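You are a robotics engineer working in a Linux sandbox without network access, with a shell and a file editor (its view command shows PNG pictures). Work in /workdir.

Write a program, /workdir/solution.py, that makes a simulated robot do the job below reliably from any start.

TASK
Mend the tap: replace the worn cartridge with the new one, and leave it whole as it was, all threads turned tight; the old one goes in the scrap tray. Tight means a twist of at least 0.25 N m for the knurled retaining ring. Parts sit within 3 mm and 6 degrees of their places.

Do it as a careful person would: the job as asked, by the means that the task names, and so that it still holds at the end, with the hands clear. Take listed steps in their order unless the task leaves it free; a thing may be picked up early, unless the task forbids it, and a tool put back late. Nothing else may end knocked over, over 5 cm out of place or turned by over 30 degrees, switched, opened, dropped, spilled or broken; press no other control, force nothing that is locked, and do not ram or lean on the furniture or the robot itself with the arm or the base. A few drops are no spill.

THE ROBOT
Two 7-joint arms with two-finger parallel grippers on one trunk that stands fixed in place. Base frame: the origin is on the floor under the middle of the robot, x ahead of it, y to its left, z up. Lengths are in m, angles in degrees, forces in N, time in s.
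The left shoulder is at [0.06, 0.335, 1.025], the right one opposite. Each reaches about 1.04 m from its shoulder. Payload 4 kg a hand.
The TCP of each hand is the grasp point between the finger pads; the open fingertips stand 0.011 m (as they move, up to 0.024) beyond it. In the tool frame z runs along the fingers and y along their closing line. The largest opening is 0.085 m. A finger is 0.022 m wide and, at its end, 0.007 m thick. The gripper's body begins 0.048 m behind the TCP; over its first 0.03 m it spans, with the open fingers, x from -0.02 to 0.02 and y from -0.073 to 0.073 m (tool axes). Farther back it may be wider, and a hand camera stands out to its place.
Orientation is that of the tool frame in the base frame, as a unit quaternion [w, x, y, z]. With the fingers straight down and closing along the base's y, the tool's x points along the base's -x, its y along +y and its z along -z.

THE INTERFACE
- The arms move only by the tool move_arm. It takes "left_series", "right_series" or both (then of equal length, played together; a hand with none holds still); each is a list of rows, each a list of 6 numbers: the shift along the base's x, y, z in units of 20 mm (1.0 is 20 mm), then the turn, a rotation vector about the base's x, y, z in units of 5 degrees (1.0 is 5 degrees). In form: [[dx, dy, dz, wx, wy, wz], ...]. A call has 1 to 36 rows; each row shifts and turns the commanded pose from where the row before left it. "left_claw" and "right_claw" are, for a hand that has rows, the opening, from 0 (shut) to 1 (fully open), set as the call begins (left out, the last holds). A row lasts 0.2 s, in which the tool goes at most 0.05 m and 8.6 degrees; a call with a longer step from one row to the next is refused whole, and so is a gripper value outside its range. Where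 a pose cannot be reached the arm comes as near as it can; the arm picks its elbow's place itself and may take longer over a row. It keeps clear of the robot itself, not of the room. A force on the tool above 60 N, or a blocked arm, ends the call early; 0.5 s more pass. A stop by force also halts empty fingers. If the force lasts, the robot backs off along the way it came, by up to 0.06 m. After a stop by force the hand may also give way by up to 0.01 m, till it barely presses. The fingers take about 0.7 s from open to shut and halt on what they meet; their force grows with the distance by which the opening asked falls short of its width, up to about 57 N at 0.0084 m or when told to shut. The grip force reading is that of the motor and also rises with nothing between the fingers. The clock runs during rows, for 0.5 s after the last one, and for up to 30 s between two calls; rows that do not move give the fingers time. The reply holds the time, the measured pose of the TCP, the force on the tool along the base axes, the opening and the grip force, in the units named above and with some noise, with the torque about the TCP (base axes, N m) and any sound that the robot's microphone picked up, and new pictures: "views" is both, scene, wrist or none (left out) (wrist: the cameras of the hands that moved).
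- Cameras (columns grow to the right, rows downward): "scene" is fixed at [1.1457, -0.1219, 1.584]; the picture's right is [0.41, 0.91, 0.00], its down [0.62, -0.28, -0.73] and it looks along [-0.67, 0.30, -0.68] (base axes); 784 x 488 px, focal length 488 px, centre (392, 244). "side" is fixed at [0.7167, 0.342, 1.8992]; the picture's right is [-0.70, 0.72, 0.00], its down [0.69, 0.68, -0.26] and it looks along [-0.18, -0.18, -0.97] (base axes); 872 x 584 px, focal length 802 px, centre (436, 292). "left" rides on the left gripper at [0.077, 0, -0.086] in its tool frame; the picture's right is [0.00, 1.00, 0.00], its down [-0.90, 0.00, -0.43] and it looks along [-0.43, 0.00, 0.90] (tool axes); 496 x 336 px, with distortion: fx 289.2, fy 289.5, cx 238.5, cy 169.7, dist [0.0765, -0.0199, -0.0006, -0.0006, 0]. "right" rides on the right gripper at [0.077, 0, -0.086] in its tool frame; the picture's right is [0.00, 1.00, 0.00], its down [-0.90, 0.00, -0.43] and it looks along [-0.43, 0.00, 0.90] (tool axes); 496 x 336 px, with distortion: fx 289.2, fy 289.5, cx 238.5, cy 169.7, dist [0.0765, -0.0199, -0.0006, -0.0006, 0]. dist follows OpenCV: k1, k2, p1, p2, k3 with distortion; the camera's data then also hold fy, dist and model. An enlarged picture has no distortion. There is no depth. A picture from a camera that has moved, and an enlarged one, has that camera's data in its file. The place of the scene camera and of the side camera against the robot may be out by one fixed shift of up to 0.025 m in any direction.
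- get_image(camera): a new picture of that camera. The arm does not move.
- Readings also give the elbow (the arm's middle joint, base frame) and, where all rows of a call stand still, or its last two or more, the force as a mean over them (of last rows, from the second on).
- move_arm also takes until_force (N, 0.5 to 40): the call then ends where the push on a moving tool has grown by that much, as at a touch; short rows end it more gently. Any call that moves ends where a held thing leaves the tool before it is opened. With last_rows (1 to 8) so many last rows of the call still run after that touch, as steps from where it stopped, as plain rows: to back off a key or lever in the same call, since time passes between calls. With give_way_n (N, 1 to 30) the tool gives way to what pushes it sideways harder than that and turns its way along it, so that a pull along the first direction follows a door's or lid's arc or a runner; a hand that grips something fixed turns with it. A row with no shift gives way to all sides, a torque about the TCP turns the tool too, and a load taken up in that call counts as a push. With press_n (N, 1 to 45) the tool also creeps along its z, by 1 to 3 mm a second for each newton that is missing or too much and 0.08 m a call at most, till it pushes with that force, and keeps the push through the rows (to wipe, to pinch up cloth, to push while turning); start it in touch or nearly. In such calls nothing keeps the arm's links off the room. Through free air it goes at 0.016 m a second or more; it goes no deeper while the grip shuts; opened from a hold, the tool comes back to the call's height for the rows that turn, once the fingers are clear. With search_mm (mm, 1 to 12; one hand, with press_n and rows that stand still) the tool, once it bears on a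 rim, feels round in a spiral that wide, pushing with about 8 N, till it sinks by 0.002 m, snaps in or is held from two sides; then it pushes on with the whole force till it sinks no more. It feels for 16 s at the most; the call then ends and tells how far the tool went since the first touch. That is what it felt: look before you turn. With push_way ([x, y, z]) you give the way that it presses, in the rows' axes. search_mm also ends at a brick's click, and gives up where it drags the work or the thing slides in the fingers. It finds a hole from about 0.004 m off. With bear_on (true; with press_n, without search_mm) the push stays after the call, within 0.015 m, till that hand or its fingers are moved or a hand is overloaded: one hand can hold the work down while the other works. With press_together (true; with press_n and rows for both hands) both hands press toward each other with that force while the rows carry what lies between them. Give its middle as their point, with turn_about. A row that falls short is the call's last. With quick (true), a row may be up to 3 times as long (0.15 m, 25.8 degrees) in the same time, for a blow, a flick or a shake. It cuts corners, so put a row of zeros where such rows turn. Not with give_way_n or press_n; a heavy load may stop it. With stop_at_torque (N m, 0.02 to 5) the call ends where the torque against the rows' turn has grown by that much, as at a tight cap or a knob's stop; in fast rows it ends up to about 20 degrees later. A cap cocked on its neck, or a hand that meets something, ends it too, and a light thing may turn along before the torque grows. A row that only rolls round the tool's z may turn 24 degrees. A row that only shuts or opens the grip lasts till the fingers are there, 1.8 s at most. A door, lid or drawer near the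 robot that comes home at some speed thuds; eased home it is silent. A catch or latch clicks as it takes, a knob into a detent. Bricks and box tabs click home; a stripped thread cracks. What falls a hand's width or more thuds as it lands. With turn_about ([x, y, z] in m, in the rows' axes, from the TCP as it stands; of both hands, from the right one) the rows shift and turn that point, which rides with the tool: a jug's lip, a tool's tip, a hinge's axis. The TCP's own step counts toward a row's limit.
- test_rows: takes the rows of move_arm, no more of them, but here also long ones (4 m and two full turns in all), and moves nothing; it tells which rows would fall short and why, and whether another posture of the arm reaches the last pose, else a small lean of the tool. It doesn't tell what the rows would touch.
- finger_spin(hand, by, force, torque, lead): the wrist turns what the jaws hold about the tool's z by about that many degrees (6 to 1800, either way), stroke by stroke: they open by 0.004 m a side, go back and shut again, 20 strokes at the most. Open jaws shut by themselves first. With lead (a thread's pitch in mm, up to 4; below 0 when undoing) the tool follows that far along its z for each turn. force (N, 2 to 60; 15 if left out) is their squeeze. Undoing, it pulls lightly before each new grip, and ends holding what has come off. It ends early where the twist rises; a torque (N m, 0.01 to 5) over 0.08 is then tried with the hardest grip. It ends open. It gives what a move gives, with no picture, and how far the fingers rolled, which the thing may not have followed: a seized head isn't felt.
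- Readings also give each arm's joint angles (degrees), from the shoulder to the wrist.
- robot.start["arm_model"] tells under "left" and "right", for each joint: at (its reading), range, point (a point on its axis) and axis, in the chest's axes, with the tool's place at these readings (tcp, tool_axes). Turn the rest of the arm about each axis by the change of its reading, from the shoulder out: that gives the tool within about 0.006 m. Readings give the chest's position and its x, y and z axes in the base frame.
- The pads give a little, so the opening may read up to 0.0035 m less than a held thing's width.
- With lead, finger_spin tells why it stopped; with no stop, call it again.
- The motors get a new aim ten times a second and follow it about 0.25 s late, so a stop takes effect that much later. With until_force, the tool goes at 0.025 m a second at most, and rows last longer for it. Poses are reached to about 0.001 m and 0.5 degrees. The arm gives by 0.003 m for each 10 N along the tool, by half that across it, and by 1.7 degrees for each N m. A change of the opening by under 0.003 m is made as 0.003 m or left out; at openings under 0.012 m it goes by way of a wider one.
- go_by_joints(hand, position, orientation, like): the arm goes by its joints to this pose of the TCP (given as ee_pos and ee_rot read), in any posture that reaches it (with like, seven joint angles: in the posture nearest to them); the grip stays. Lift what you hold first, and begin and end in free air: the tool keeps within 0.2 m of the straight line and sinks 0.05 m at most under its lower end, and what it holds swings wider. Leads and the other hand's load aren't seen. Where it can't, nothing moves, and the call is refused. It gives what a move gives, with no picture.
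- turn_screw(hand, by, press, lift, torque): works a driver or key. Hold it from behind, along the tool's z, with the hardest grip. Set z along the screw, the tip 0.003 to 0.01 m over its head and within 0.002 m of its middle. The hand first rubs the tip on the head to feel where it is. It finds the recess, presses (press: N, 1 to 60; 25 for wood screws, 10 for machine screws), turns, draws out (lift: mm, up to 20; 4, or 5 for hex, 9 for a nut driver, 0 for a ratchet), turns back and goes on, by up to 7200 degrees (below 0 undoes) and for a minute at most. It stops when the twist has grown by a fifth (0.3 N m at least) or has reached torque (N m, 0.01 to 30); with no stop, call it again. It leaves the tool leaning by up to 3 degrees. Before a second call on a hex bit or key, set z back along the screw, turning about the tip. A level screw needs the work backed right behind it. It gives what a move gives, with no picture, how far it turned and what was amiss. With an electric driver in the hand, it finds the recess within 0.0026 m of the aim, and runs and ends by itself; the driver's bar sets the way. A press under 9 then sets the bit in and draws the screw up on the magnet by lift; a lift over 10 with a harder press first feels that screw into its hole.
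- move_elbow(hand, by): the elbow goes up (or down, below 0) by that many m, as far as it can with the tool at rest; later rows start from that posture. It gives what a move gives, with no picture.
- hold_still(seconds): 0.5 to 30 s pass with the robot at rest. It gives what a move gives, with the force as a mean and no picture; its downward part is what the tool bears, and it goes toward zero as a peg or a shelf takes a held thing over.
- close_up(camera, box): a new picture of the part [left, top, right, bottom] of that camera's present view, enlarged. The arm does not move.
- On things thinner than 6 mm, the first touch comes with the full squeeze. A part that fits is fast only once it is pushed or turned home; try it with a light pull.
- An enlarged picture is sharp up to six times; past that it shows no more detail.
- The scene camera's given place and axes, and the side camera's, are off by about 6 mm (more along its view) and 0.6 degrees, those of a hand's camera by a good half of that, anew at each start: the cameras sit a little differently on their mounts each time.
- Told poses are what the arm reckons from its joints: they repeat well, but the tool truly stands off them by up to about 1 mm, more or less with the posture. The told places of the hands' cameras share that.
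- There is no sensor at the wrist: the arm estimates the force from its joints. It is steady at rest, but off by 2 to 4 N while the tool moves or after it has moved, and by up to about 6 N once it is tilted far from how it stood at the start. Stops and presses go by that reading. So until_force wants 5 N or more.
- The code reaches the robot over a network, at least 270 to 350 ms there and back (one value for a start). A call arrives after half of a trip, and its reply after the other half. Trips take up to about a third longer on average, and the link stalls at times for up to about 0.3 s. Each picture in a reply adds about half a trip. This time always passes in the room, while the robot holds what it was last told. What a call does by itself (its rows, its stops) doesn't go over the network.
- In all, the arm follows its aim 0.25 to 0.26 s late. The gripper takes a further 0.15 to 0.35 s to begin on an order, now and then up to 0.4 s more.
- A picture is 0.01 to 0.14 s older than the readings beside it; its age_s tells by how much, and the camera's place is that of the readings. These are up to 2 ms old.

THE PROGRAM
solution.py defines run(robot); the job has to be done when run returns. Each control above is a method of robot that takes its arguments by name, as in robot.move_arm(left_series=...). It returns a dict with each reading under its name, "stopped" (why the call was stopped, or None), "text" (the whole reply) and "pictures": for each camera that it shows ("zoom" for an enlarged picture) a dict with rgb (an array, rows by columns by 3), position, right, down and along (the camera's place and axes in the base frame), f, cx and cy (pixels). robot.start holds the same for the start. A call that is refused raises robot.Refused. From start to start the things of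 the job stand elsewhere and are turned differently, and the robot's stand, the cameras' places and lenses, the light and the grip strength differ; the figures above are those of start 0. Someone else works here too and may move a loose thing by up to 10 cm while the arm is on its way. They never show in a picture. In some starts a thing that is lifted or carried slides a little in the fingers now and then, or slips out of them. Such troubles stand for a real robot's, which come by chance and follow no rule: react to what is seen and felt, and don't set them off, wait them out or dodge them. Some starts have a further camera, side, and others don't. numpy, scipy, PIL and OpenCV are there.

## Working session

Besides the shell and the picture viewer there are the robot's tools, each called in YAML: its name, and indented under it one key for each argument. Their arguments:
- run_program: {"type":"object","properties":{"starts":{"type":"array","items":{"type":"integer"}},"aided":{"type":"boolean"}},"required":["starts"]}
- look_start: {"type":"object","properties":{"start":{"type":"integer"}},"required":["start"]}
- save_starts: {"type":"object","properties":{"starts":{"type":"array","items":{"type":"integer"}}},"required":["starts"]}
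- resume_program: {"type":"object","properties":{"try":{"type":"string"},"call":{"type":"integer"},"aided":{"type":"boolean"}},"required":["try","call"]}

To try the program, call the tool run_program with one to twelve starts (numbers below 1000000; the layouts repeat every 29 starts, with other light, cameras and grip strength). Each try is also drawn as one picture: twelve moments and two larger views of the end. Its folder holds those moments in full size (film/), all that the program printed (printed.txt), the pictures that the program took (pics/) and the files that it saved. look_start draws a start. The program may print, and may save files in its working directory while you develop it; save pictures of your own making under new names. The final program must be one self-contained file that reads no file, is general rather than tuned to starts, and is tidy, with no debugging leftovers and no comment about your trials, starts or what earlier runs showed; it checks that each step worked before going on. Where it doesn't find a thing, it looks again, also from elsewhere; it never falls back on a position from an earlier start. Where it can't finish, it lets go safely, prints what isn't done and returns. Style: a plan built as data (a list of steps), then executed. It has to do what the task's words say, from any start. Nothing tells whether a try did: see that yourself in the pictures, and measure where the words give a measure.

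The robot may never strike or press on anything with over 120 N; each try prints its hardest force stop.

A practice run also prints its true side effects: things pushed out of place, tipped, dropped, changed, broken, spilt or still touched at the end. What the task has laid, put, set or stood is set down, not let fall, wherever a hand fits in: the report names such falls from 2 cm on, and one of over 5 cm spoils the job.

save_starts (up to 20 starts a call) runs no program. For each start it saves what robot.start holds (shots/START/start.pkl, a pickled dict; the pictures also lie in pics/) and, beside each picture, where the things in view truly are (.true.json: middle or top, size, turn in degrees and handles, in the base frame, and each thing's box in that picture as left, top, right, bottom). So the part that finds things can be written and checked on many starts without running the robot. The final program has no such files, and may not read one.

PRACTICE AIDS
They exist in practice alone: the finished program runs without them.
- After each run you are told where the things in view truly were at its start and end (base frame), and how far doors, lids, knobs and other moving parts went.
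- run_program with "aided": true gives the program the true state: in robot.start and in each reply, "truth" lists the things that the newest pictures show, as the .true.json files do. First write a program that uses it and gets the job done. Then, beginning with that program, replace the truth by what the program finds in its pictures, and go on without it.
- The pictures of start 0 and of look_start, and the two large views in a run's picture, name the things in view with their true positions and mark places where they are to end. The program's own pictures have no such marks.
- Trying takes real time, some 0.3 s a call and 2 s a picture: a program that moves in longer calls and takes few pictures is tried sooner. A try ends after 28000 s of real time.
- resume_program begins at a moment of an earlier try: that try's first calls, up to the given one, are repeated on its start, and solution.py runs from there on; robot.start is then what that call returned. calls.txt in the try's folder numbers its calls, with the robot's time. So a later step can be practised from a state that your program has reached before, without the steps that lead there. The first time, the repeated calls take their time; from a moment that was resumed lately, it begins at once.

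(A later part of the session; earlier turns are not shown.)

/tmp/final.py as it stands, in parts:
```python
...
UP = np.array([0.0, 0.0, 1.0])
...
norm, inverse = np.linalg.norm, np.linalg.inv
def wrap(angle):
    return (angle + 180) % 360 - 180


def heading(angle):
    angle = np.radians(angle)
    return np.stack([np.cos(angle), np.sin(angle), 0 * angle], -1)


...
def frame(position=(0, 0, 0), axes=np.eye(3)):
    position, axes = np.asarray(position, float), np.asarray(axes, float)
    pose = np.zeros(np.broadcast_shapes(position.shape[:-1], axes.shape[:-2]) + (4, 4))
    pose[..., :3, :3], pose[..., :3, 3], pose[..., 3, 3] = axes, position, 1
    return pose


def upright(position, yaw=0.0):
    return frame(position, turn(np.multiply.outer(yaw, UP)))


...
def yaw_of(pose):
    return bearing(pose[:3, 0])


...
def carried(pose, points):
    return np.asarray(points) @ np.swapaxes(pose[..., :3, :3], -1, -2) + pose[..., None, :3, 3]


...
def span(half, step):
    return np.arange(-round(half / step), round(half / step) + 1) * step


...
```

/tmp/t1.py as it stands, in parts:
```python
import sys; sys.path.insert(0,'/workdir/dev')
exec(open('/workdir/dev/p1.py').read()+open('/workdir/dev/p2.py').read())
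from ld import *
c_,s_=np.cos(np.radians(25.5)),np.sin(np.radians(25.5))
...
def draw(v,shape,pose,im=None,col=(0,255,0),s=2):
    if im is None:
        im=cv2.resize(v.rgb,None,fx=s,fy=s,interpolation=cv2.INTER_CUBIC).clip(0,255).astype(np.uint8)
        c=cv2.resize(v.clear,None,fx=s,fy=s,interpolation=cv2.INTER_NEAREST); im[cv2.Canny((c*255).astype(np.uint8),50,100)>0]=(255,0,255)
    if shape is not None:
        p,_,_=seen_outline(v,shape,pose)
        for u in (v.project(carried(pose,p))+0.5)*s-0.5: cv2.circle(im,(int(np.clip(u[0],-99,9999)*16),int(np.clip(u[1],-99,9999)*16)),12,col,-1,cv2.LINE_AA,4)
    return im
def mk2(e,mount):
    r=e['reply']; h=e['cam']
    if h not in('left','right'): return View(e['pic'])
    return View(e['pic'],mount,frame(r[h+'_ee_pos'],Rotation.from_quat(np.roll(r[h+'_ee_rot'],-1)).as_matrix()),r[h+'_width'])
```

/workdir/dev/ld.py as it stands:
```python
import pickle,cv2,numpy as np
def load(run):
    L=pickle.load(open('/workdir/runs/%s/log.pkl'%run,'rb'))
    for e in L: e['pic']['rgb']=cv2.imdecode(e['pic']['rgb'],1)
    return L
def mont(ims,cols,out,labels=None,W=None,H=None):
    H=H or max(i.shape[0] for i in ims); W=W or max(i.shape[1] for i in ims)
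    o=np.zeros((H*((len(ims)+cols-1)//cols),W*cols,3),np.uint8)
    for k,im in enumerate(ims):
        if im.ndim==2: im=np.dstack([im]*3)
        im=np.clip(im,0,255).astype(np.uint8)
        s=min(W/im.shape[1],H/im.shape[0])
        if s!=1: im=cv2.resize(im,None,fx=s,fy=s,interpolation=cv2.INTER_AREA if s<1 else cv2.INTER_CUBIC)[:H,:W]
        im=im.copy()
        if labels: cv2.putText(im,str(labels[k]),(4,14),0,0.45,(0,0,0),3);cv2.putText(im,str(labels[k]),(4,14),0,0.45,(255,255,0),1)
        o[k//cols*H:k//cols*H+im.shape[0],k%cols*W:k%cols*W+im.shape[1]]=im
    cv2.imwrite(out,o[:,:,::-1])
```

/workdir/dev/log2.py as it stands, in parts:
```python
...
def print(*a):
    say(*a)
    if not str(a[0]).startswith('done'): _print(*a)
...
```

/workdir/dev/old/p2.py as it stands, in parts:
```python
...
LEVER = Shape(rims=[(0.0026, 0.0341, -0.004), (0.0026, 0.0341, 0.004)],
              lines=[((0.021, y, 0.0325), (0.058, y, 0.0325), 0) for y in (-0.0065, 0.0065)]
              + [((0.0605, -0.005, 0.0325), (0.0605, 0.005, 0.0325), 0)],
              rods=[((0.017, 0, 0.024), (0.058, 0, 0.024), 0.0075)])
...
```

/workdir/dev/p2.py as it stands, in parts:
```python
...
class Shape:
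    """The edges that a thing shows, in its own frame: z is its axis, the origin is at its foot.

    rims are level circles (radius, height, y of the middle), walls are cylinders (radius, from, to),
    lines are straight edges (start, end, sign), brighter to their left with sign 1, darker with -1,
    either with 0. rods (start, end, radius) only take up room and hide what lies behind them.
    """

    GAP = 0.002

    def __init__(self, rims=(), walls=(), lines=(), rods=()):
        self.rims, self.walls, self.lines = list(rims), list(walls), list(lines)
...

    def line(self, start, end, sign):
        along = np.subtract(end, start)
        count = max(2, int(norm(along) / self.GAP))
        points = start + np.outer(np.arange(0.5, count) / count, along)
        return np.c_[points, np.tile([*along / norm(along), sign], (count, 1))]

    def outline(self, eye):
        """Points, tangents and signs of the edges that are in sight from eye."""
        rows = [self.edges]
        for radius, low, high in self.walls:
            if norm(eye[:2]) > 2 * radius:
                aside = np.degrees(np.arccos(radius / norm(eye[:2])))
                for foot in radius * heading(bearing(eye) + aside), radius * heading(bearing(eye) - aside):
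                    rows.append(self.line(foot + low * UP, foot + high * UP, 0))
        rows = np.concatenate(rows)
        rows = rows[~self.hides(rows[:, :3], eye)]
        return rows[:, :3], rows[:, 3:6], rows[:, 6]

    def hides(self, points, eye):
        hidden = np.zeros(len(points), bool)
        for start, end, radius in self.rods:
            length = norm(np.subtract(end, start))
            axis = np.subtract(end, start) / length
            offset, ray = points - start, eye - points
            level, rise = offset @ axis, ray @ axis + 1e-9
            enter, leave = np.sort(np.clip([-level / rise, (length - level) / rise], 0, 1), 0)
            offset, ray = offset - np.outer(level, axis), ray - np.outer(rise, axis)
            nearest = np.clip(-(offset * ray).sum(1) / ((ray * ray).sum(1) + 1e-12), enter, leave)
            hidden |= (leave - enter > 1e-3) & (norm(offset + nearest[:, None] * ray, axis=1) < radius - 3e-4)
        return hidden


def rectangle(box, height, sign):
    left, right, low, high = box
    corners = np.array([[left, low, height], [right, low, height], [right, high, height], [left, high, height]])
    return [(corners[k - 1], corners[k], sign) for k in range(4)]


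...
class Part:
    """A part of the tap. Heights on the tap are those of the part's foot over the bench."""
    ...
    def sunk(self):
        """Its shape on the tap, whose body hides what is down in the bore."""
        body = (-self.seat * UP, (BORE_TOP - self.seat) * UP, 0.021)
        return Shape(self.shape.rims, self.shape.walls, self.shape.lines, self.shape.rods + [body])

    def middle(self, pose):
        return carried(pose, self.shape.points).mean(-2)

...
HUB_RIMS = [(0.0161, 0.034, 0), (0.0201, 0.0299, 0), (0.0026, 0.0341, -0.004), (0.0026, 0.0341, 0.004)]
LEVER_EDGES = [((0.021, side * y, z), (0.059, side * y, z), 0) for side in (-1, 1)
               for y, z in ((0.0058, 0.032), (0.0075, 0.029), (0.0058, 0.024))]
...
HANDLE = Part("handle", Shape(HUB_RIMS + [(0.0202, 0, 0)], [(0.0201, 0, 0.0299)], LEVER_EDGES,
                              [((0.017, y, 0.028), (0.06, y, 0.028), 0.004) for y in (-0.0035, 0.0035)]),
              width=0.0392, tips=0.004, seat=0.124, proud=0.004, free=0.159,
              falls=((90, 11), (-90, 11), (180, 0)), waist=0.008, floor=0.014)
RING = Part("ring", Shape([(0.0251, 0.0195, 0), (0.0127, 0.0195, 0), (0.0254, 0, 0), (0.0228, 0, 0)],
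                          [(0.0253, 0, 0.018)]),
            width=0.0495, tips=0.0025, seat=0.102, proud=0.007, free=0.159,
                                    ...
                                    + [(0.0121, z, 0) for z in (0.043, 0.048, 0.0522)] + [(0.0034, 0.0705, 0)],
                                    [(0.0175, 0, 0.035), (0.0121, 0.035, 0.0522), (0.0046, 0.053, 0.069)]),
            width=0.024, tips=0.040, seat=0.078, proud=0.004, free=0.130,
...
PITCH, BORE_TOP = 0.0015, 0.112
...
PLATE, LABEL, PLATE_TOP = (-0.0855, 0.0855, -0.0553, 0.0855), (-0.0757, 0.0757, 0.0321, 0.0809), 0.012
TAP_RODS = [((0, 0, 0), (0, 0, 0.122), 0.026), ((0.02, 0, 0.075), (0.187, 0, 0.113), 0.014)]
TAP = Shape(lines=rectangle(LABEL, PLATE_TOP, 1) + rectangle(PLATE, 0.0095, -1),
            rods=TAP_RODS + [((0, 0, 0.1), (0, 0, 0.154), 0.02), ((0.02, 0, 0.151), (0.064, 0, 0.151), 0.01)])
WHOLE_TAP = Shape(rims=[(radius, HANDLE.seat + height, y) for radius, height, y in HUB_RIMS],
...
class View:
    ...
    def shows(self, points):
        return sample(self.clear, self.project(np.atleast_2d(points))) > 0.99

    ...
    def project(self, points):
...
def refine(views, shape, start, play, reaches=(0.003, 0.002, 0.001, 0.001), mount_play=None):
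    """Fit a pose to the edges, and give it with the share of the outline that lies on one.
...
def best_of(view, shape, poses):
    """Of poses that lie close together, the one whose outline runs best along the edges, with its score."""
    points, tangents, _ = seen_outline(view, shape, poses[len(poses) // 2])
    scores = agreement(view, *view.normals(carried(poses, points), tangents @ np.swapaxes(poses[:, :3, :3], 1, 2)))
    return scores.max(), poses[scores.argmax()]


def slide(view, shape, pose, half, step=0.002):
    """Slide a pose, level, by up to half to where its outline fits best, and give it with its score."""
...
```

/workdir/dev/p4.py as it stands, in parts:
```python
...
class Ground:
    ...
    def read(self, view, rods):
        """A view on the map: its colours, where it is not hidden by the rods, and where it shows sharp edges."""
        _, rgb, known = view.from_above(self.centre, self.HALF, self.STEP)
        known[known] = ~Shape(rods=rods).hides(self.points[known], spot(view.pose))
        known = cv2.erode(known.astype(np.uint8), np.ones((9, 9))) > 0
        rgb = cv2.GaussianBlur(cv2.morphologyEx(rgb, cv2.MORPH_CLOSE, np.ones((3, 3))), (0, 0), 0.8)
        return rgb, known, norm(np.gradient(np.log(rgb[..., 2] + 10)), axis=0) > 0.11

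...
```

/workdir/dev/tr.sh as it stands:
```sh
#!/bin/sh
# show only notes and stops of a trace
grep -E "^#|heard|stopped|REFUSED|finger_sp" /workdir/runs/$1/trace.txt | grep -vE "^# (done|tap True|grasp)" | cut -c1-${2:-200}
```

run_program:
  starts: [7,12]
  aided: true

```text
start 7: the program ran to its end; ended at 758 s after 335 calls; force stops 0; side effects: none; picture: runs/023_start7/film.png
truly, at the start (base frame, m): new cartridge middle [0.466, 0.052, 0.885], turned -52.0 degrees; knurled retaining ring middle [0.612, 0.124, 0.962], turned -135.0 degrees; mixer handle middle [0.626, 0.139, 0.991], turned -135.0 degrees; mixer tap scrap top [0.402, -0.032, 0.854], turned -141.0 degrees; scrap tray middle [0.402, -0.032, 0.864], turned -141.0 degrees; vice jaw middle [0.529, -0.277, 0.931], slid to 0.03 (shut 0.0, open 0.06); vice handle middle [0.471, -0.335, 0.925], turned to 1800.0 degrees (shut 0.0, open 3600.0)
truly, at the end (base frame, m): new cartridge middle [0.612, 0.122, 0.963], turned -77.0 degrees; knurled retaining ring middle [0.612, 0.122, 0.962], turned -9.0 degrees; mixer handle middle [0.627, 0.136, 0.991], turned -137.0 degrees; worn cartridge middle [0.403, -0.029, 0.89], turned -157.0 degrees; mixer tap scrap top [0.402, -0.032, 0.854], turned -141.0 degrees; vice handle middle [0.471, -0.335, 0.925], turned to 1800.0 degrees (shut 0.0, open 3600.0); vice jaw middle [0.529, -0.277, 0.931], slid to 0.03 (shut 0.0, open 0.06)
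truly, parts that move: vice jaw slides from 0 (shut) to 60 (open) mm: 30 at the start, 30 to 30 on the way, 30 at the end; vice handle turns from 0 (shut) to 3600 (open) degrees: 1800 at the start, 1800 to 1800 on the way, 1800 at the end; appliance tester switch turns from 0 (shut) to 24 (open) degrees: -0 at the start, -0 to -0 on the way, -0 at the end; appliance test button slides from 0 (shut) to 4 (open) mm: -0 at the start, -0 to -0 on the way, -0 at the end; heat gun switch turns from 0 (shut) to 24 (open) degrees: -0 at the start, -0 to -0 on the way, -0 at the end; handles drawer slides from 0 (shut) to 359 (open) mm: 0 at the start, 0 to 0 on the way, 0 at the end; abrasives drawer slides from 0 (shut) to 359 (open) mm: 0 at the start, 0 to 0 on the way, 0 at the end
pull the handle off: it slipped out of the fingers
unscrew the ring: it slipped out of the fingers
the ring holds a twist of 0.58 N m

start 12: the program ran to its end; ended at 850 s after 404 calls; force stops 0; side effects: none; picture: runs/023_start12/film.png
truly, at the start (base frame, m): new cartridge middle [0.683, 0.076, 0.885], turned -4.0 degrees; knurled retaining ring middle [0.583, 0.329, 0.962], turned -45.0 degrees; mixer handle middle [0.569, 0.344, 0.991], turned -45.0 degrees; mixer tap scrap top [0.803, 0.17, 0.854], turned -68.0 degrees; mixer tap middle [0.537, 0.354, 0.912], turned -45.0 degrees; water hammer damper middle [0.237, 0.598, 0.896], turned -45.0 degrees; spotlight with spliced lead middle [0.588, 0.545, 0.88], turned -41.0 degrees; damper holder middle [0.237, 0.598, 0.858], turned -45.0 degrees; stop end middle [0.286, 0.682, 0.866], turned -45.0 degrees; flat pencil middle [0.714, 0.391, 0.853], turned -37.0 degrees
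truly, at the end (base frame, m): new cartridge middle [0.582, 0.328, 0.963], turned 38.0 degrees; knurled retaining ring middle [0.583, 0.328, 0.962], turned -124.0 degrees; mixer handle middle [0.568, 0.343, 0.991], turned -44.0 degrees; worn cartridge middle [0.806, 0.172, 0.89], turned -81.0 degrees; mixer tap scrap top [0.803, 0.17, 0.854], turned -68.0 degrees; water hammer damper middle [0.237, 0.598, 0.896], turned -45.0 degrees; damper holder middle [0.237, 0.598, 0.858], turned -45.0 degrees; stop end middle [0.286, 0.682, 0.866], turned -45.0 degrees; green handwheel middle [0.182, 0.646, 0.861], turned -45.0 degrees; appliance valve middle [0.238, 0.721, 0.881], turned -20.0 degrees; spotlight with spliced lead middle [0.593, 0.551, 0.88], turned -41.0 degrees
truly, parts that move: handles drawer slides from 0 (shut) to 359 (open) mm: 0 at the start, 0 to 0 on the way, 0 at the end; appliance tester switch turns from 0 (shut) to 24 (open) degrees: -0 at the start, -0 to -0 on the way, -0 at the end; vice jaw slides from 0 (shut) to 60 (open) mm: 30 at the start, 30 to 30 on the way, 30 at the end; appliance test button slides from 0 (shut) to 4 (open) mm: -0 at the start, -0 to -0 on the way, -0 at the end; vice handle turns from 0 (shut) to 3600 (open) degrees: 1800 at the start, 1800 to 1800 on the way, 1800 at the end; odds drawer slides from 0 (shut) to 133 (open) mm: 0 at the start, 0 to 0 on the way, 0 at the end; wedges drawer slides from 0 (shut) to 133 (open) mm: 0 at the start, 0 to 0 on the way, 0 at the end; heat gun switch turns from 0 (shut) to 24 (open) degrees: -0 at the start, -0 to -0 on the way, -0 at the end
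put the worn cartridge in the scrap tray: it slipped out of the fingers
put the worn cartridge in the scrap tray: the scrap tray is out of reach
put the worn cartridge in the scrap tray: the scrap tray is out of reach
put the worn cartridge in the scrap tray: it slipped out of the fingers
set the ring on: it slipped out of the fingers
set the ring on: the fingers have missed the ring
the ring holds a twist of 0.67 N m
```

```bash
cd /workdir; for r in 023_start7 023_start12; do echo == $r; sh dev/tr.sh $r 215 | grep -v "heard: pop" ; done
```

```text
== 023_start7
# STEP find_tap after call 0
# STEP measure_tap after call 7
# mount [1.54, 0.3, 0.03, 0.14, 0.52, -0.44] tap [0.612, 0.1214, 0.9631] tilt 0.33 [0.612, 0.124, 0.962]
# STEP find_loose_things after call 17
# find new cartridge [0.75] [0.466, 0.0493, 0.8511] tilt 0.0 err [0.0, -2.7, 1.1] true tilt 0 
# STEP put_aside handle after call 33
# find handle [0.77] [0.6111, 0.1214, 0.9746] tilt 0.0 err [0.1, -2.9, 0.6] true tilt 0 yaw err -0.6 over seat -0.5
# pin  handle [0.78] [0.6111, 0.1214, 0.9749] tilt 0.0 err [0.5, -3.3, 0.9] true tilt 0 yaw err -2.0 over seat -0.2
45 t103 move_arm series=[0.0, 0.0, 35.7, 0.0, 0.0, 0.0] -> [0.6111, 0.1201, 1.0666] y-148.0 l0.2 F[1.9, -0.4, -1.2] w0.0285 g0 j3 2 ['stopped in row 4 (left hand): the held thing left the tool; the commanded pose is
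# pull the handle off: it slipped out of the fingers
# STEP recover after call 45
# STEP put_aside handle after call 46
# search handle calls 14 39s [0.6117, 0.1214, 0.9765] tilt 0.8 err [-0.3, -2.3, 1.7] true tilt 0 yaw err 0.7 [(0.72, 0, [0.622, 0.133, 1.001]), (0.31, 89, [0.656, 0.212, 0.879]), (0.3, 99, [0.653, 0.201, 0.876])]
# pin  handle [0.82] [0.6112, 0.1211, 0.9758] tilt 0.0 err [-0.2, -2.7, 0.8] true tilt 0 yaw err -1.0 over seat 0.7
# place handle [-0.164, -0.067, 0.024] tilt 0 risk 0.079 reach 0.61 room 0.065 crowd 0.005
# bend [0.598, 0.059] brink 0.176
# bend [0.617, 0.087] brink 0.168
# find handle [0.75] [0.545, -0.0286, 0.8511] tilt 0.0 err [-0.5, -2.4, 1.1] true tilt 0 yaw err -0.2 
# STEP put_aside ring after call 82
# find ring [0.64] [0.6117, 0.1216, 0.9535] tilt 0.0 err [-0.3, -2.4, 1.3] true tilt 0 over seat 0.4
# pin  ring [0.67] [0.6119, 0.1215, 0.9537] tilt 0.0 err [-0.1, -2.5, 1.5] true tilt 0 over seat 0.6
129 t300 move_arm series=[0.0, 0.0, 52.4, 0.0, 0.0, 0.0] -> [0.6112, 0.1218, 1.0591] y-101.0 l0.3 F[1.0, -0.4, 0.4] w0.0289 g2 j3 71 ['stopped in row 5 (left hand): the held thing left the tool; the commanded pose i
# unscrew the ring: it slipped out of the fingers
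# STEP recover after call 129
# STEP put_aside ring after call 130
# search ring calls 15 24s [0.6125, 0.1211, 0.9583] tilt 1.7 err [0.2, -1.9, 2.1] true tilt 0 [(0.66, 1, [0.612, 0.121, 0.967]), (0.54, 89, [0.606, 0.052, 0.872]), (0.46, 87, [0.613, 0.054, 0.889])]
# pin  ring [0.67] [0.6121, 0.121, 0.9586] tilt 0.0 err [0.1, -2.0, 2.4] true tilt 0 over seat 5.5
# place ring [0.255, 0.056, 0.008] tilt 0 risk 0.092 reach 0.69 room 0.079 crowd 0.001
# bend [0.782, 0.171] brink 0.179
# bend [0.782, 0.171] brink 0.179
# find ring [0.71] [0.751, 0.3392, 0.8512] tilt 0.2 err [1.0, -2.8, 1.0] true tilt 0 
# STEP scrap worn cartridge after call 186
# find worn cartridge [0.89] [0.6121, 0.1191, 0.9312] tilt 0.0 err [0.1, -2.9, 3.2] true tilt 0 over seat 2.1
# pin  worn cartridge [0.86] [0.612, 0.1192, 0.9306] tilt 0.0 err [-0.0, -2.8, 2.6] true tilt 0 over seat 1.5
# bend [0.611, 0.041] brink 0.172
# STEP set_on new cartridge after call 211
# find new cartridge [0.84] [0.466, 0.0505, 0.8511] tilt 0.0 err [-0.0, -1.5, 1.1] true tilt 0 
# choice new cartridge twist 40 lean 0 crowd 0.020
# pin  new cartridge [0.78] [0.4655, 0.0505, 0.8513] tilt 0.0 err [-0.5, -1.5, 1.3] true tilt 0 
# bend [0.579, 0.085] brink 0.144
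# held new cartridge q 0.90 [0.6121, 0.1193, 0.9807] tilt 0.8 err [-0.3, -1.4, 0.7] true tilt 0 vs expected [0.4, 0.6, 0.9]
# find new cartridge [0.89] [0.6129, 0.1198, 0.9307] tilt 0.0 err [0.9, -2.2, 2.7] true tilt 0 over seat 1.7
# STEP set_on ring after call 236
# find ring [0.88] [0.7508, 0.3395, 0.8512] tilt 0.2 err [0.9, -2.5, 1.0] true tilt 0 
# choice ring twist 120 lean -6 crowd 0.000
# pin  ring [0.78] [0.751, 0.3391, 0.8515] tilt 0.2 err [1.0, -2.9, 1.3] true tilt 0 
# bend [0.782, 0.169] brink 0.180
# held ring q 0.87 [0.6135, 0.1186, 1.0113] tilt 1.0 err [-0.4, -2.4, 2.1] true tilt 1 vs expected [1.2, 0.7, -1.0]
# find ring [0.68] [0.6121, 0.1197, 0.9581] tilt 0.0 err [0.1, -2.3, 1.9] true tilt 0 over seat 5.0
# STEP screw_down after call 262
# find ring [0.67] [0.6122, 0.1198, 0.9582] tilt 0.0 err [0.2, -2.2, 2.0] true tilt 0 over seat 5.1
274 t655 finger_sp by=1200 force=30 lead=1.5 torque=0.3 -> [0.6118, 0.1207, 0.9746] y80.3 l0.3 F[3.2, 2.4, 0.7] w0.0749 g0 j3 -18 ['fingers rolled: 907.0', 'strokes: 7', 'stopped: the twist at the wrist rose to the 
# find ring [0.64] [0.612, 0.1196, 0.9533] tilt 0.0 err [0.0, -2.4, 1.1] true tilt 0 over seat 0.2
# STEP tighten after call 279
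# find ring [0.61] [0.6124, 0.1196, 0.9537] tilt 0.0 err [0.4, -2.4, 1.5] true tilt 0 over seat 0.6
# the ring holds a twist of 0.58 N m
# STEP set_on handle after call 293
# find handle [0.68] [0.5451, -0.0282, 0.851] tilt 0.0 err [-1.1, -2.2, 1.0] true tilt 0 yaw err -1.9 
# choice handle twist -37 lean 0 crowd 0.006
# pin  handle [0.71] [0.5449, -0.0277, 0.8509] tilt 0.0 err [-0.4, -1.5, 0.9] true tilt 0 yaw err 0.3 
# bend [0.619, 0.046] brink 0.181
# held handle q 0.69 [0.6105, 0.1165, 1.0091] tilt 1.6 err [-1.7, -1.0, 1.5] true tilt 2 yaw err 3.0 vs expected [-1.7, 0.4, 0.9]
# find handle [0.76] [0.6114, 0.1194, 0.976] tilt 0.0 err [-1.0, -1.5, 1.0] true tilt 0 yaw err 3.0 over seat 0.9
# STEP press_home after call 318
# find handle [0.74] [0.6114, 0.1194, 0.976] tilt 0.0 err [-1.0, -1.5, 1.0] true tilt 0 yaw err 2.9 over seat 1.0
327 t744 move_arm n=45 series=[0.0, 0.0, 0.0, 0.0, 0.0, 0.0] -> [0.6106, 0.1187, 1.0335] y159.0 l1.4 F[-4.4, 4.0, 45.0] w0.0000 g53 j3 -5 ['heard: snap']
# find handle [0.76] [0.6115, 0.1197, 0.9745] tilt 0.0 err [-1.1, -1.0, 0.5] true tilt 0 yaw err 3.9 over seat -0.6
# STEP stand_clear after call 333
== 023_start12
# STEP find_tap after call 0
# STEP measure_tap after call 7
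# mount [-0.16, 1.63, -7.48, -0.07, 0.23, -0.59] tap [0.583, 0.3281, 0.9615] tilt 0.13 [0.583, 0.329, 0.962]
# STEP find_loose_things after call 17
# find new cartridge [0.16] None 
# find new cartridge [0.85] [0.6828, 0.0744, 0.8495] tilt 0.0 err [-0.2, -1.6, -0.5] true tilt 0 
# STEP put_aside handle after call 34
# find handle [0.73] [0.5828, 0.3278, 0.9732] tilt 0.0 err [-0.8, -1.1, -0.8] true tilt 0 yaw err -1.0 over seat -0.3
# pin  handle [0.77] [0.583, 0.3276, 0.973] tilt 0.0 err [-0.6, -1.2, -1.0] true tilt 0 yaw err -1.2 over seat -0.5
# place handle [0.294, 0.005, 0.024] tilt 0 risk 0.043 reach 0.37 room 0.104 crowd 0.000
# bend [0.577, 0.45] brink 0.223
# bend [0.592, 0.465] brink 0.228
# find handle [0.77] [0.3588, 0.5237, 0.8494] tilt 0.1 err [-0.1, 0.4, -0.6] true tilt 0 yaw err -0.7 
# STEP put_aside ring after call 59
# find ring [0.71] [0.5835, 0.3279, 0.9527] tilt 0.0 err [0.5, -1.1, 0.5] true tilt 0 over seat 1.2
# pin  ring [0.71] [0.5833, 0.3277, 0.9525] tilt 0.0 err [0.3, -1.3, 0.3] true tilt 0 over seat 1.0
# place ring [0.159, -0.085, 0.008] tilt 0 risk 0.007 reach 0.50 room 0.064 crowd 0.001
# bend [0.597, 0.454] brink 0.239
# bend [0.597, 0.454] brink 0.239
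# find ring [0.81] [0.5308, 0.5004, 0.8495] tilt 0.2 err [-0.2, -0.5, -0.7] true tilt 0 
# STEP scrap worn cartridge after call 121
# find worn cartridge [0.82] [0.5832, 0.3282, 0.9289] tilt 0.0 err [0.2, -0.8, 0.9] true tilt 0 over seat 1.4
# pin  worn cartridge [0.89] [0.583, 0.3282, 0.9287] tilt 0.0 err [-0.0, -0.8, 0.7] true tilt 0 over seat 1.2
# bend [0.642, 0.317] brink 0.174
135 t306 move_arm series=[103.7, -131.1, 0.0, 0.2, 2.0, -11.5] -> [0.6995, 0.2436, 1.0637] y173.0 l16.8 F[-0.5, 0.3, -0.6] w0.0000 g39 j3 3 ['heard: thud', 'stopped in row 6 (left hand): the held thing left the tool
# put the worn cartridge in the scrap tray: it slipped out of the fingers
# STEP recover after call 135
# STEP scrap worn cartridge after call 136
# search worn cartridge calls 12 17s [0.7226, 0.2718, 0.8689] tilt 90.5 err [0.5, -1.1, 0.6] true tilt 90 [(0.77, 90, [0.753, 0.273, 0.869]), (0.34, 90, [0.731, 0.272, 0.869]), (0.29, 99, [0.747, 0.271, 0.856])]
# choice worn cartridge twist 7 lean 12 crowd 0.017
# pin  worn cartridge [0.84] [0.7226, 0.2716, 0.8684] tilt 90.3 err [0.6, -1.3, 0.2] true tilt 90 
# put the worn cartridge in the scrap tray: the scrap tray is out of reach
# STEP recover after call 159
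# place worn cartridge [0.023, -0.243, 0.017] tilt 90 risk 0.033 reach 0.70 room 0.074 crowd 0.001
# bend [0.642, 0.331] brink 0.184
# bend [0.649, 0.373] brink 0.203
# STEP scrap worn cartridge after call 169
# find worn cartridge [0.84] [0.7084, 0.5109, 0.8677] tilt 90.0 err [1.2, 0.1, -0.3] true tilt 90 
# choice worn cartridge twist 0 lean 12 crowd 0.000
# pin  worn cartridge [0.83] [0.7084, 0.5105, 0.8679] tilt 90.2 err [1.1, -0.3, -0.2] true tilt 90 
# bend [0.647, 0.353] brink 0.202
# put the worn cartridge in the scrap tray: the scrap tray is out of reach
# STEP recover after call 184
# place worn cartridge [0.023, -0.243, 0.017] tilt 90 risk 0.033 reach 0.70 room 0.074 crowd 0.001
# bend [0.64, 0.329] brink 0.181
# bend [0.647, 0.371] brink 0.205
# place worn cartridge [0.079, -0.255, 0.017] tilt 90 risk 0.062 reach 0.69 room 0.078 crowd 0.001
# bend [0.73, 0.542] brink 0.142
188 t400 move_arm series=[-32.3, 49.1, 0.0, -1.2, 3.8, 4.6] -> [0.7219, 0.5699, 1.0651] y-160.9 l12.1 F[1.6, -0.6, -0.5] w0.0000 g34 j3 6 ['heard: thud', 'stopped in row 4 (left hand): the held thing left the tool; 
# put the worn cartridge in the scrap tray: it slipped out of the fingers
# STEP recover after call 188
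# STEP scrap worn cartridge after call 189
# search worn cartridge calls 24 38s [0.583, 0.512, 0.8496] tilt 0.4 err [-0.3, -0.9, -1.4] true tilt 0 [(0.76, 0, [0.583, 0.512, 0.881]), (0.29, 2, [0.595, 0.538, 0.881]), (0.27, 82, [0.576, 0.522, 0.871])]
# choice worn cartridge twist 20 lean 18 crowd 0.003
# pin  worn cartridge [0.75] [0.583, 0.5121, 0.8496] tilt 0.4 err [-0.3, -0.8, -1.4] true tilt 0 
# bend [0.661, 0.306] brink 0.167
# STEP set_on new cartridge after call 235
# find new cartridge [0.86] [0.6828, 0.0747, 0.8496] tilt 0.0 err [-0.2, -1.3, -0.4] true tilt 0 
# choice new cartridge twist -20 lean 6 crowd 0.020
# pin  new cartridge [0.87] [0.6826, 0.0747, 0.8498] tilt 0.0 err [-0.4, -1.3, -0.2] true tilt 0 
# bend [0.651, 0.302] brink 0.171
# held new cartridge q 0.91 [0.5835, 0.3292, 0.9794] tilt 0.4 err [-0.7, -0.7, -0.6] true tilt 0 vs expected [0.3, -0.8, -0.1]
# find new cartridge [0.91] [0.5835, 0.328, 0.9285] tilt 0.0 err [-0.5, -1.0, 0.5] true tilt 0 over seat 1.0
# STEP set_on ring after call 260
# find ring [0.81] [0.5289, 0.5001, 0.8496] tilt 0.2 err [-0.1, -0.9, -0.6] true tilt 0 
# choice ring twist 40 lean 0 crowd 0.000
# pin  ring [0.78] [0.5288, 0.4998, 0.8496] tilt 0.2 err [-0.2, -1.2, -0.6] true tilt 0 
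272 t539 move_arm series=[0.0, 0.0, 137.2, -0.0, -0.0, 0.0] -> [0.5287, 0.4995, 1.0246] y-120.8 l0.1 F[0.0, 0.8, -0.2] w0.0399 g0 j3 14 ['stopped in row 4 (left hand): the held thing left the tool; the commanded pos
# set the ring on: it slipped out of the fingers
# STEP recover after call 272
# STEP set_on ring after call 274
# search ring calls 12 16s [0.5101, 0.5104, 0.8495] tilt 0.4 err [0.1, -0.6, -0.7] true tilt 0 [(0.86, 0, [0.51, 0.51, 0.858]), (0.51, 177, [0.51, 0.511, 0.859]), (0.46, 91, [0.571, 0.577, 0.881])]
# choice ring twist 20 lean 0 crowd 0.002
# pin  ring [0.77] [0.5103, 0.5101, 0.8498] tilt 0.4 err [0.2, -0.9, -0.4] true tilt 0 
# set the ring on: the fingers have missed the ring
# STEP recover after call 293
# STEP set_on ring after call 297
# find ring [0.09] None 
# search ring calls 13 19s [0.4176, 0.4876, 0.8505] tilt 0.3 err [0.5, -0.4, 0.3] true tilt 0 [(0.72, 0, [0.418, 0.488, 0.859]), (0.47, 93, [0.572, 0.586, 0.869]), (0.46, 92, [0.57, 0.579, 0.882])]
# choice ring twist 100 lean -18 crowd 0.006
# pin  ring [0.78] [0.4165, 0.488, 0.8505] tilt 0.3 err [-0.6, -0.0, 0.3] true tilt 0 
# bend [0.601, 0.47] brink 0.228
# held ring q 0.97 [0.5812, 0.3271, 1.0091] tilt 0.8 err [1.0, -0.9, -0.1] true tilt 0 vs expected [-0.6, 0.1, -0.0]
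# find ring [0.76] [0.5829, 0.3274, 0.957] tilt 0.0 err [-0.1, -0.6, 0.8] true tilt 0 over seat 5.6
# STEP screw_down after call 333
# find ring [0.73] [0.5829, 0.3274, 0.9572] tilt 0.0 err [-0.1, -0.6, 1.0] true tilt 0 over seat 5.8
345 t745 finger_sp by=1200 force=30 lead=1.5 torque=0.3 -> [0.5834, 0.3276, 0.9769] y99.0 l0.5 F[1.1, -0.2, 0.8] w0.0747 g0 j3 -20 ['fingers rolled: 916.0', 'strokes: 7', 'stopped: the twist at the wrist rose to the
# find ring [0.7] [0.5833, 0.3274, 0.9528] tilt 0.0 err [0.3, -0.6, 0.6] true tilt 0 over seat 1.4
# STEP tighten after call 350
# find ring [0.69] [0.5833, 0.3274, 0.9528] tilt 0.0 err [0.3, -0.6, 0.6] true tilt 0 over seat 1.4
# the ring holds a twist of 0.67 N m
# STEP set_on handle after call 361
# find handle [0.77] [0.3588, 0.5234, 0.8494] tilt 0.1 err [-0.2, 0.1, -0.6] true tilt 0 yaw err -0.7 
# choice handle twist 1 lean 0 crowd 0.000
# pin  handle [0.78] [0.3589, 0.5235, 0.8493] tilt 0.1 err [-0.0, 0.2, -0.7] true tilt 0 yaw err -0.7 
# bend [0.59, 0.466] brink 0.225
# held handle q 0.76 [0.5821, 0.3281, 1.0085] tilt 0.4 err [0.2, -1.1, -0.6] true tilt 0 yaw err -1.1 vs expected [0.4, -0.4, -0.2]
# find handle [0.84] [0.5822, 0.3277, 0.9745] tilt 0.0 err [-1.1, -0.9, -0.5] true tilt 0 yaw err 0.8 over seat 1.0
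# STEP press_home after call 387
# find handle [0.83] [0.5822, 0.3277, 0.9745] tilt 0.0 err [-1.0, -0.8, -0.5] true tilt 0 yaw err 0.6 over seat 1.0
395 t833 move_arm n=35 series=[0.0, 0.0, 0.0, 0.0, 0.0, 0.0] -> [0.5822, 0.3269, 1.0321] y179.2 l0.6 F[-7.1, 1.8, 33.1] w0.0000 g39 j3 -0 ['heard: snap']
399 t840 move_arm series=[-0.1, -0.3, 29.8, -0.0, -0.7, -0.0] -> [0.5828, 0.3268, 1.065] y179.2 l0.8 F[-0.8, 0.1, -1.8] w0.0000 g39 j3 -0 ['heard: snap']
# find handle [0.84] [0.5824, 0.3275, 0.9729] tilt 0.0 err [-0.8, -1.1, -1.1] true tilt 0 yaw err 0.6 over seat -0.6
# STEP stand_clear after call 402
```

```bash
cd /workdir; cat > /tmp/h2.py <<'E'
exec(open('/tmp/t1.py').read())
import pickle
ims=[];lab=[]
def crop(v,im,p,s,h):
    u=(v.project(p)*s).astype(int); im=np.pad(im,((h,h),(h,h),(0,0))); return im[u[1]:u[1]+2*h,u[0]:u[0]+2*h]
for run in sys.argv[1:]:
  L=load(run); S=pickle.load(open('/workdir/runs/%s/state.pkl'%run,'rb'))
  for i,e in enumerate(L):
    t=e['truth'].get('mixer handle')
    if not(e['zoom'] and t and t['tilt']<5 and e['tag'] in('set_on handle','press_home')): continue
    v=mk2(e,S['mount']); p=upright(0*UP,t['yaw']+180); p=frame(np.array(t['centre'])-carried(p,[(0.021,0,0.017)])[0])@p
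    p=slide(v,HANDLE.shape,p,0.004,0.0005)[1]
    p2,q=refine([v],HANDLE.shape,p,np.array([.001,.001,.001,1,1,2]),(0.001,0.0005,0.0005))
    ims.append(crop(v,draw(v,HANDLE.shape,p2,s=2),HANDLE.middle(p2),2,330)); lab.append('%s %d %s q%.2f dyaw %.1f'%(run,i,e['tag'],q,wrap(yaw_of(p2)-yaw_of(p))))
mont(ims,3,'/tmp/v/m.png',lab,600,600)
E
python /tmp/h2.py 023_start7
```

```text
(no output)
```

View /tmp/v/m.png

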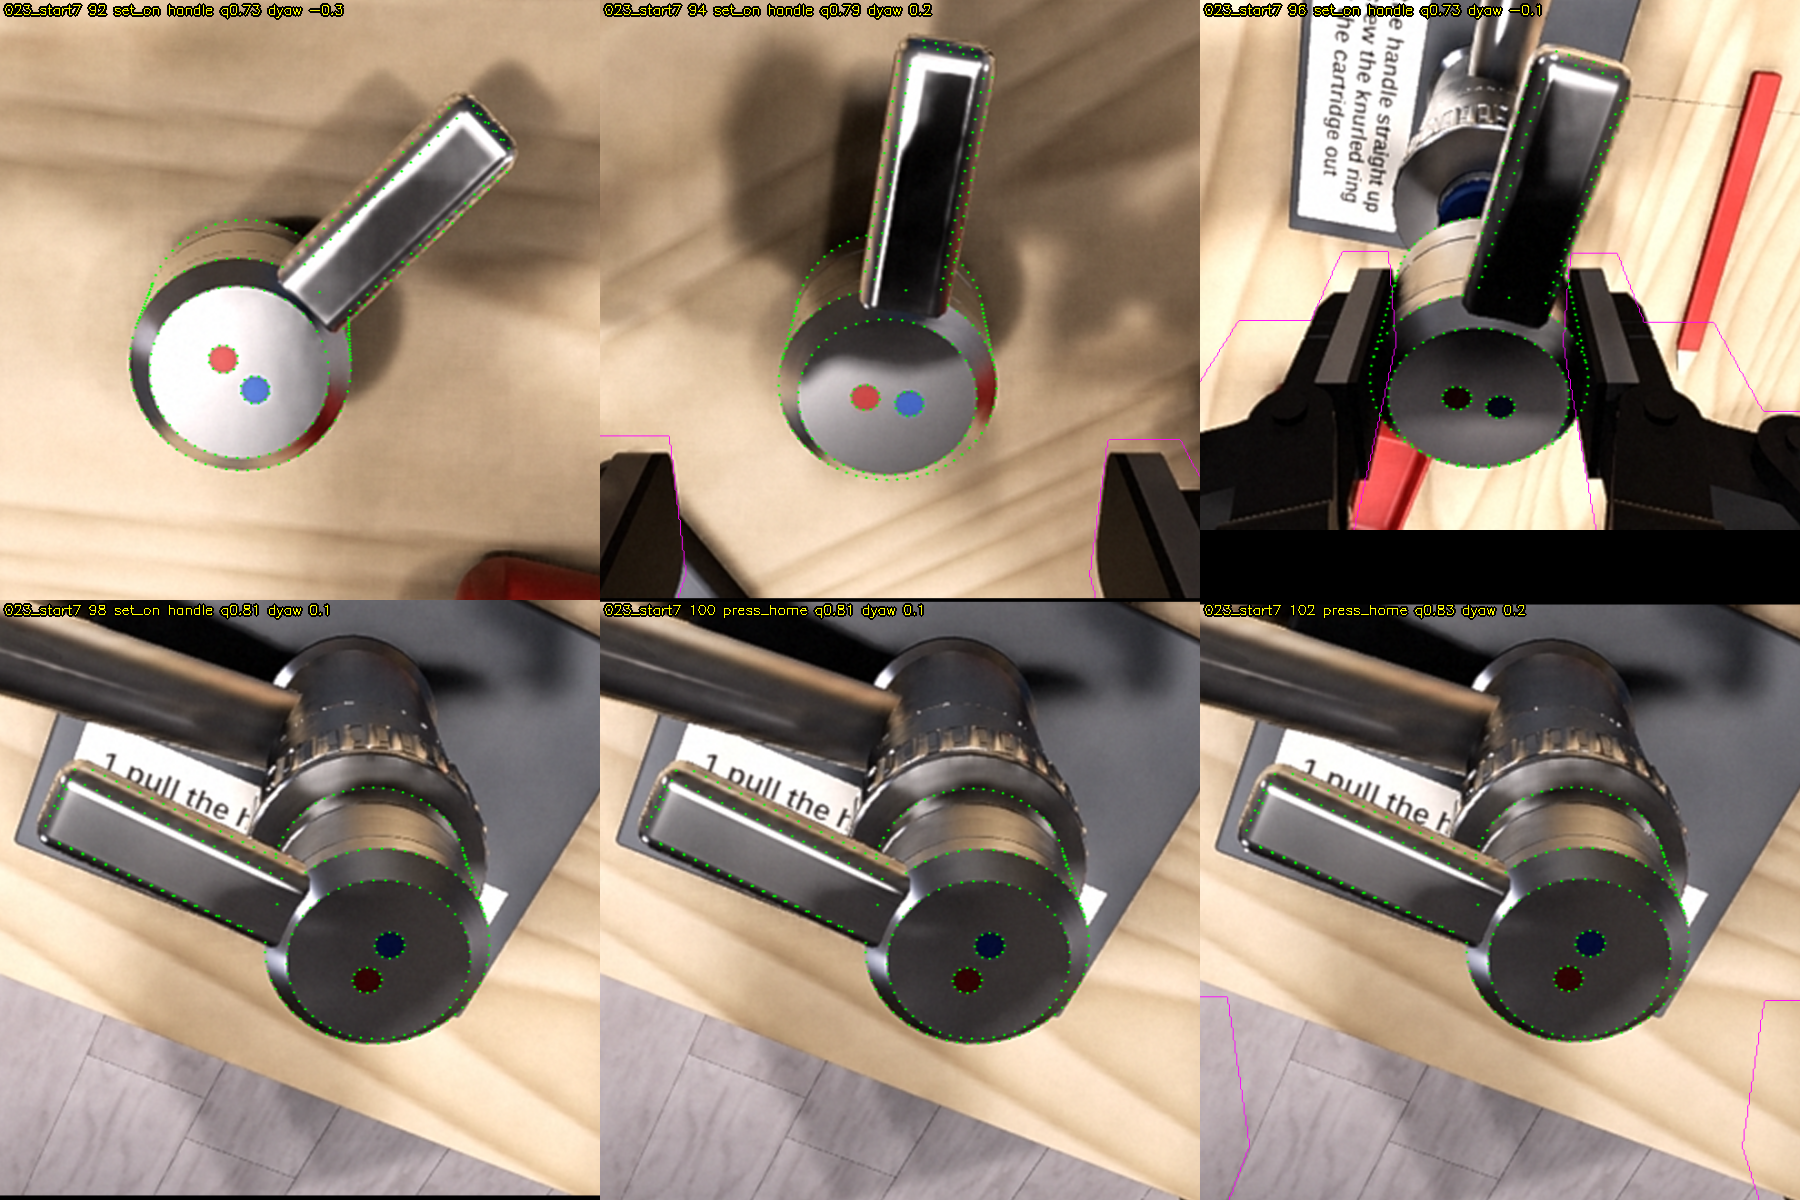

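```bash
cd /workdir; python - <<'E'
def sub(s,a,b):
    assert s.count(a)==1,(s.count(a),a); return s.replace(a,b)
def between(s,a,b,new):
    i=s.index(a); j=s.index(b,i); return s[:i]+new+s[j:]
s=open('dev/p2.py').read()
s=between(s,'    rims are level circles','    def line(','''    rims are level circles (radius, height, y of the middle). lines are straight edges (start, end, sign),
    brighter to their left with sign 1, darker with -1, either with 0. bars are cylinders (start, end,
    radius); so are rods, but those only take up room and hide what lies behind them.
    """

    GAP = 0.002

    def __init__(self, rims=(), bars=(), lines=(), rods=()):
        self.rims, self.lines = list(rims), list(lines)
        self.bars, self.rods = ([(np.array(start, float), np.array(end, float), radius) for start, end, radius in kind]
                                for kind in (bars, [*rods, *bars]))
        rows = [np.zeros((0, 7))] + [self.line(*line) for line in lines]
        for radius, height, y in rims:
            angles = np.linspace(0, 360, max(12, int(6.3 * radius / self.GAP)), endpoint=False)
            rows.append(np.c_[radius * heading(angles) + [0, y, height], heading(angles + 90), 0 * angles])
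        self.edges = np.concatenate(rows)
        self.points = self.edges[:, :3]

''')
s=between(s,'        for radius, low, high in self.walls:','        rows = np.concatenate(rows)\n        rows = rows[~','''        for start, end, radius in self.bars:
            axis = (end - start) / norm(end - start)
            aside = np.cross(axis, eye - start)
            share = radius / max(norm(aside), 1e-9)
            if share < 0.5:
                for side in (-1, 1):
                    offset = share * (side * np.sqrt(1 - share ** 2) * aside + share * np.cross(aside, axis))
                    rows.append(self.line(start + offset, end + offset, 0))
''')
s=sub(s,'''            length = norm(np.subtract(end, start))
            axis = np.subtract(end, start) / length
''','''            length = norm(end - start)
            axis = (end - start) / length
''')
s=sub(s,'''def rectangle(box''','''def drum(radius, low, high):
    return low * UP, high * UP, radius


def rectangle(box''')
s=sub(s,'''        body = (-self.seat * UP, (BORE_TOP - self.seat) * UP, 0.021)
        return Shape(self.shape.rims, self.shape.walls, self.shape.lines, self.shape.rods + [body])
''','''        return Shape(self.shape.rims, self.shape.bars, self.shape.lines, [drum(0.021, -self.seat, BORE_TOP - self.seat)])
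''')
s=between(s,'LEVER_EDGES = [((0.021','              width=0.0392','''LEVER = [((0.019, y, 0.028), (0.06, y, 0.028), 0.004) for y in (-0.0035, 0.0035)]
LEVER_TIP = [((0.062, -0.006, z), (0.062, 0.006, z), 0) for z in (0.025, 0.031)]
HANDLE = Part("handle", Shape(HUB_RIMS + [(0.0202, 0, 0)], [drum(0.0201, 0, 0.0299), *LEVER], LEVER_TIP),
''')
s=sub(s,"[(0.0253, 0, 0.018)]","[drum(0.0253, 0, 0.018)]")
s=sub(s,"[(0.0175, 0, 0.035), (0.0121, 0.035, 0.0522), (0.0046, 0.053, 0.069)]","[drum(0.0175, 0, 0.035), drum(0.0121, 0.035, 0.0522), drum(0.0046, 0.053, 0.069)]")
s=sub(s,"TAP_RODS = [((0, 0, 0), (0, 0, 0.122), 0.026), ((0.02, 0, 0.075), (0.187, 0, 0.113), 0.014)]","TAP_RODS = [drum(0.026, 0, 0.122), ((0.02, 0, 0.075), (0.187, 0, 0.113), 0.014)]")
s=sub(s,"[((0, 0, 0.1), (0, 0, 0.154), 0.02), ((0.02","[drum(0.02, 0.1, 0.154), ((0.02")
open('dev/p2.py','w').write(s)
E
cat > /tmp/h3.py <<'E'
exec(open('/tmp/t1.py').read())
import pickle
from scipy.optimize import minimize
D=[]
HUB=Shape(HUB_RIMS+[(0.0202,0,0)],[drum(0.0201,0,0.0299)],rods=LEVER)
for run in ['020_start0','020_start2','021_start0','022_start0','023_start7','023_start12']:
  L=load(run); S=pickle.load(open('/workdir/runs/%s/state.pkl'%run,'rb'))
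  for i,e in enumerate(L):
    t=e['truth'].get('mixer handle')
    if not(e['zoom'] and t and t['tilt']<5 and ('handle' in e['tag'] or e['tag']=='press_home')): continue
    v=mk2(e,S['mount']); p=upright(0*UP,t['yaw']+180); p=frame(np.array(t['centre'])-carried(p,[(0.021,0,0.017)])[0])@p
    if not v.shows(HANDLE.middle(p)): continue
    p=slide(v,HUB,p,0.004,0.0005)[1]
    p2,q=refine([v],HUB,p,np.array([.001,.001,.001,.5,.5,2]),(0.001,0.0005,0.0005))
    if q>0.6: D.append((v,p2,p,run,i,e['tag'])); print(run,i,e['tag'],'q %.2f hub+dots dyaw %.1f'%(q,wrap(yaw_of(p2)-yaw_of(p))))
pickle.dump([(d[0].picture,d[0].mount,d[0].tool,d[1],d[2],d[3:]) for d in D],open('/tmp/hd.pkl','wb'))
def lever(x):
    y0,y1,r,z0,z1=x
    return Shape(bars=[((0.021,s*(y0-r),z0),(0.058,s*(y1-r),z1),r) for s in(-1,1)],rods=[drum(0.0201,0,0.0299)])
def score(x):
    sh=lever(np.array(x)/1000); tot=0
    for v,p2,p,*_ in D:
        q=p2@upright(0*UP,wrap(yaw_of(p)-yaw_of(p2))+span(0.75,0.25))
        tot+=best_of(v,sh,q)[0]
    return -tot/len(D)
for x0 in ([7.5,7.5,4,28,28],[7.5,8,3,28,30],[7,7,4,27,27]):
    r=minimize(score,x0,method='Nelder-Mead',options=dict(initial_simplex=np.array(x0)+np.r_[np.zeros((1,5)),np.diag([.4,.4,1,1,1])],maxfev=150,xatol=.05,fatol=.002)); print(score(x0),r.fun,r.x.round(2))
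E
python /tmp/h3.py
```

```text
020_start0 22 put_aside handle q 0.95 hub+dots dyaw 0.0
020_start2 21 put_aside handle q 0.91 hub+dots dyaw 0.0
020_start2 78 set_on handle q 0.92 hub+dots dyaw -0.3
020_start2 80 set_on handle q 0.79 hub+dots dyaw -0.1
020_start2 82 set_on handle q 0.88 hub+dots dyaw 0.2
020_start2 84 press_home q 0.85 hub+dots dyaw 0.1
021_start0 22 put_aside handle q 0.94 hub+dots dyaw -0.2
022_start0 45 set_on handle q 0.91 hub+dots dyaw 0.1
023_start7 22 put_aside handle q 0.91 hub+dots dyaw 0.1
023_start7 24 put_aside handle q 0.93 hub+dots dyaw 0.2
023_start7 26 put_aside handle q 0.90 hub+dots dyaw -0.0
023_start7 27 put_aside handle q 0.96 hub+dots dyaw -0.1
023_start7 28 put_aside handle q 0.93 hub+dots dyaw -0.2
023_start7 29 put_aside handle q 0.95 hub+dots dyaw -0.1
023_start7 30 put_aside handle q 0.97 hub+dots dyaw -0.2
023_start7 32 put_aside handle q 0.90 hub+dots dyaw -0.1
023_start7 35 put_aside handle q 0.96 hub+dots dyaw -0.1
023_start7 36 put_aside handle q 0.94 hub+dots dyaw -0.0
023_start7 38 put_aside handle q 0.94 hub+dots dyaw -0.1
023_start7 41 put_aside handle q 0.92 hub+dots dyaw 0.2
023_start7 92 set_on handle q 0.87 hub+dots dyaw 0.2
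023_start7 94 set_on handle q 0.88 hub+dots dyaw 0.4
023_start7 96 set_on handle q 0.88 hub+dots dyaw -0.0
023_start7 98 set_on handle q 0.89 hub+dots dyaw 0.2
023_start7 100 press_home q 0.87 hub+dots dyaw 0.3
023_start7 102 press_home q 0.89 hub+dots dyaw 0.5
023_start12 23 put_aside handle q 0.93 hub+dots dyaw 0.0
023_start12 25 put_aside handle q 0.94 hub+dots dyaw -0.1
023_start12 28 put_aside handle q 0.94 hub+dots dyaw -0.1
023_start12 132 set_on handle q 0.93 hub+dots dyaw -0.1
023_start12 134 set_on handle q 0.94 hub+dots dyaw -0.2
023_start12 136 set_on handle q 0.92 hub+dots dyaw -0.2
023_start12 138 set_on handle q 0.93 hub+dots dyaw -0.1
023_start12 140 press_home q 0.90 hub+dots dyaw 0.1
023_start12 142 press_home q 0.90 hub+dots dyaw 0.0
-0.7146277600485839 -0.7742394071502305 [ 7.67  7.55  5.   27.44 27.55]
-0.38320931777492945 -0.8163402889100784 [ 7.5   7.45  4.07 30.1  29.86]
-0.7049408653883646 -0.7641802980818433 [ 7.48  7.41  4.92 26.75 26.6 ]
```

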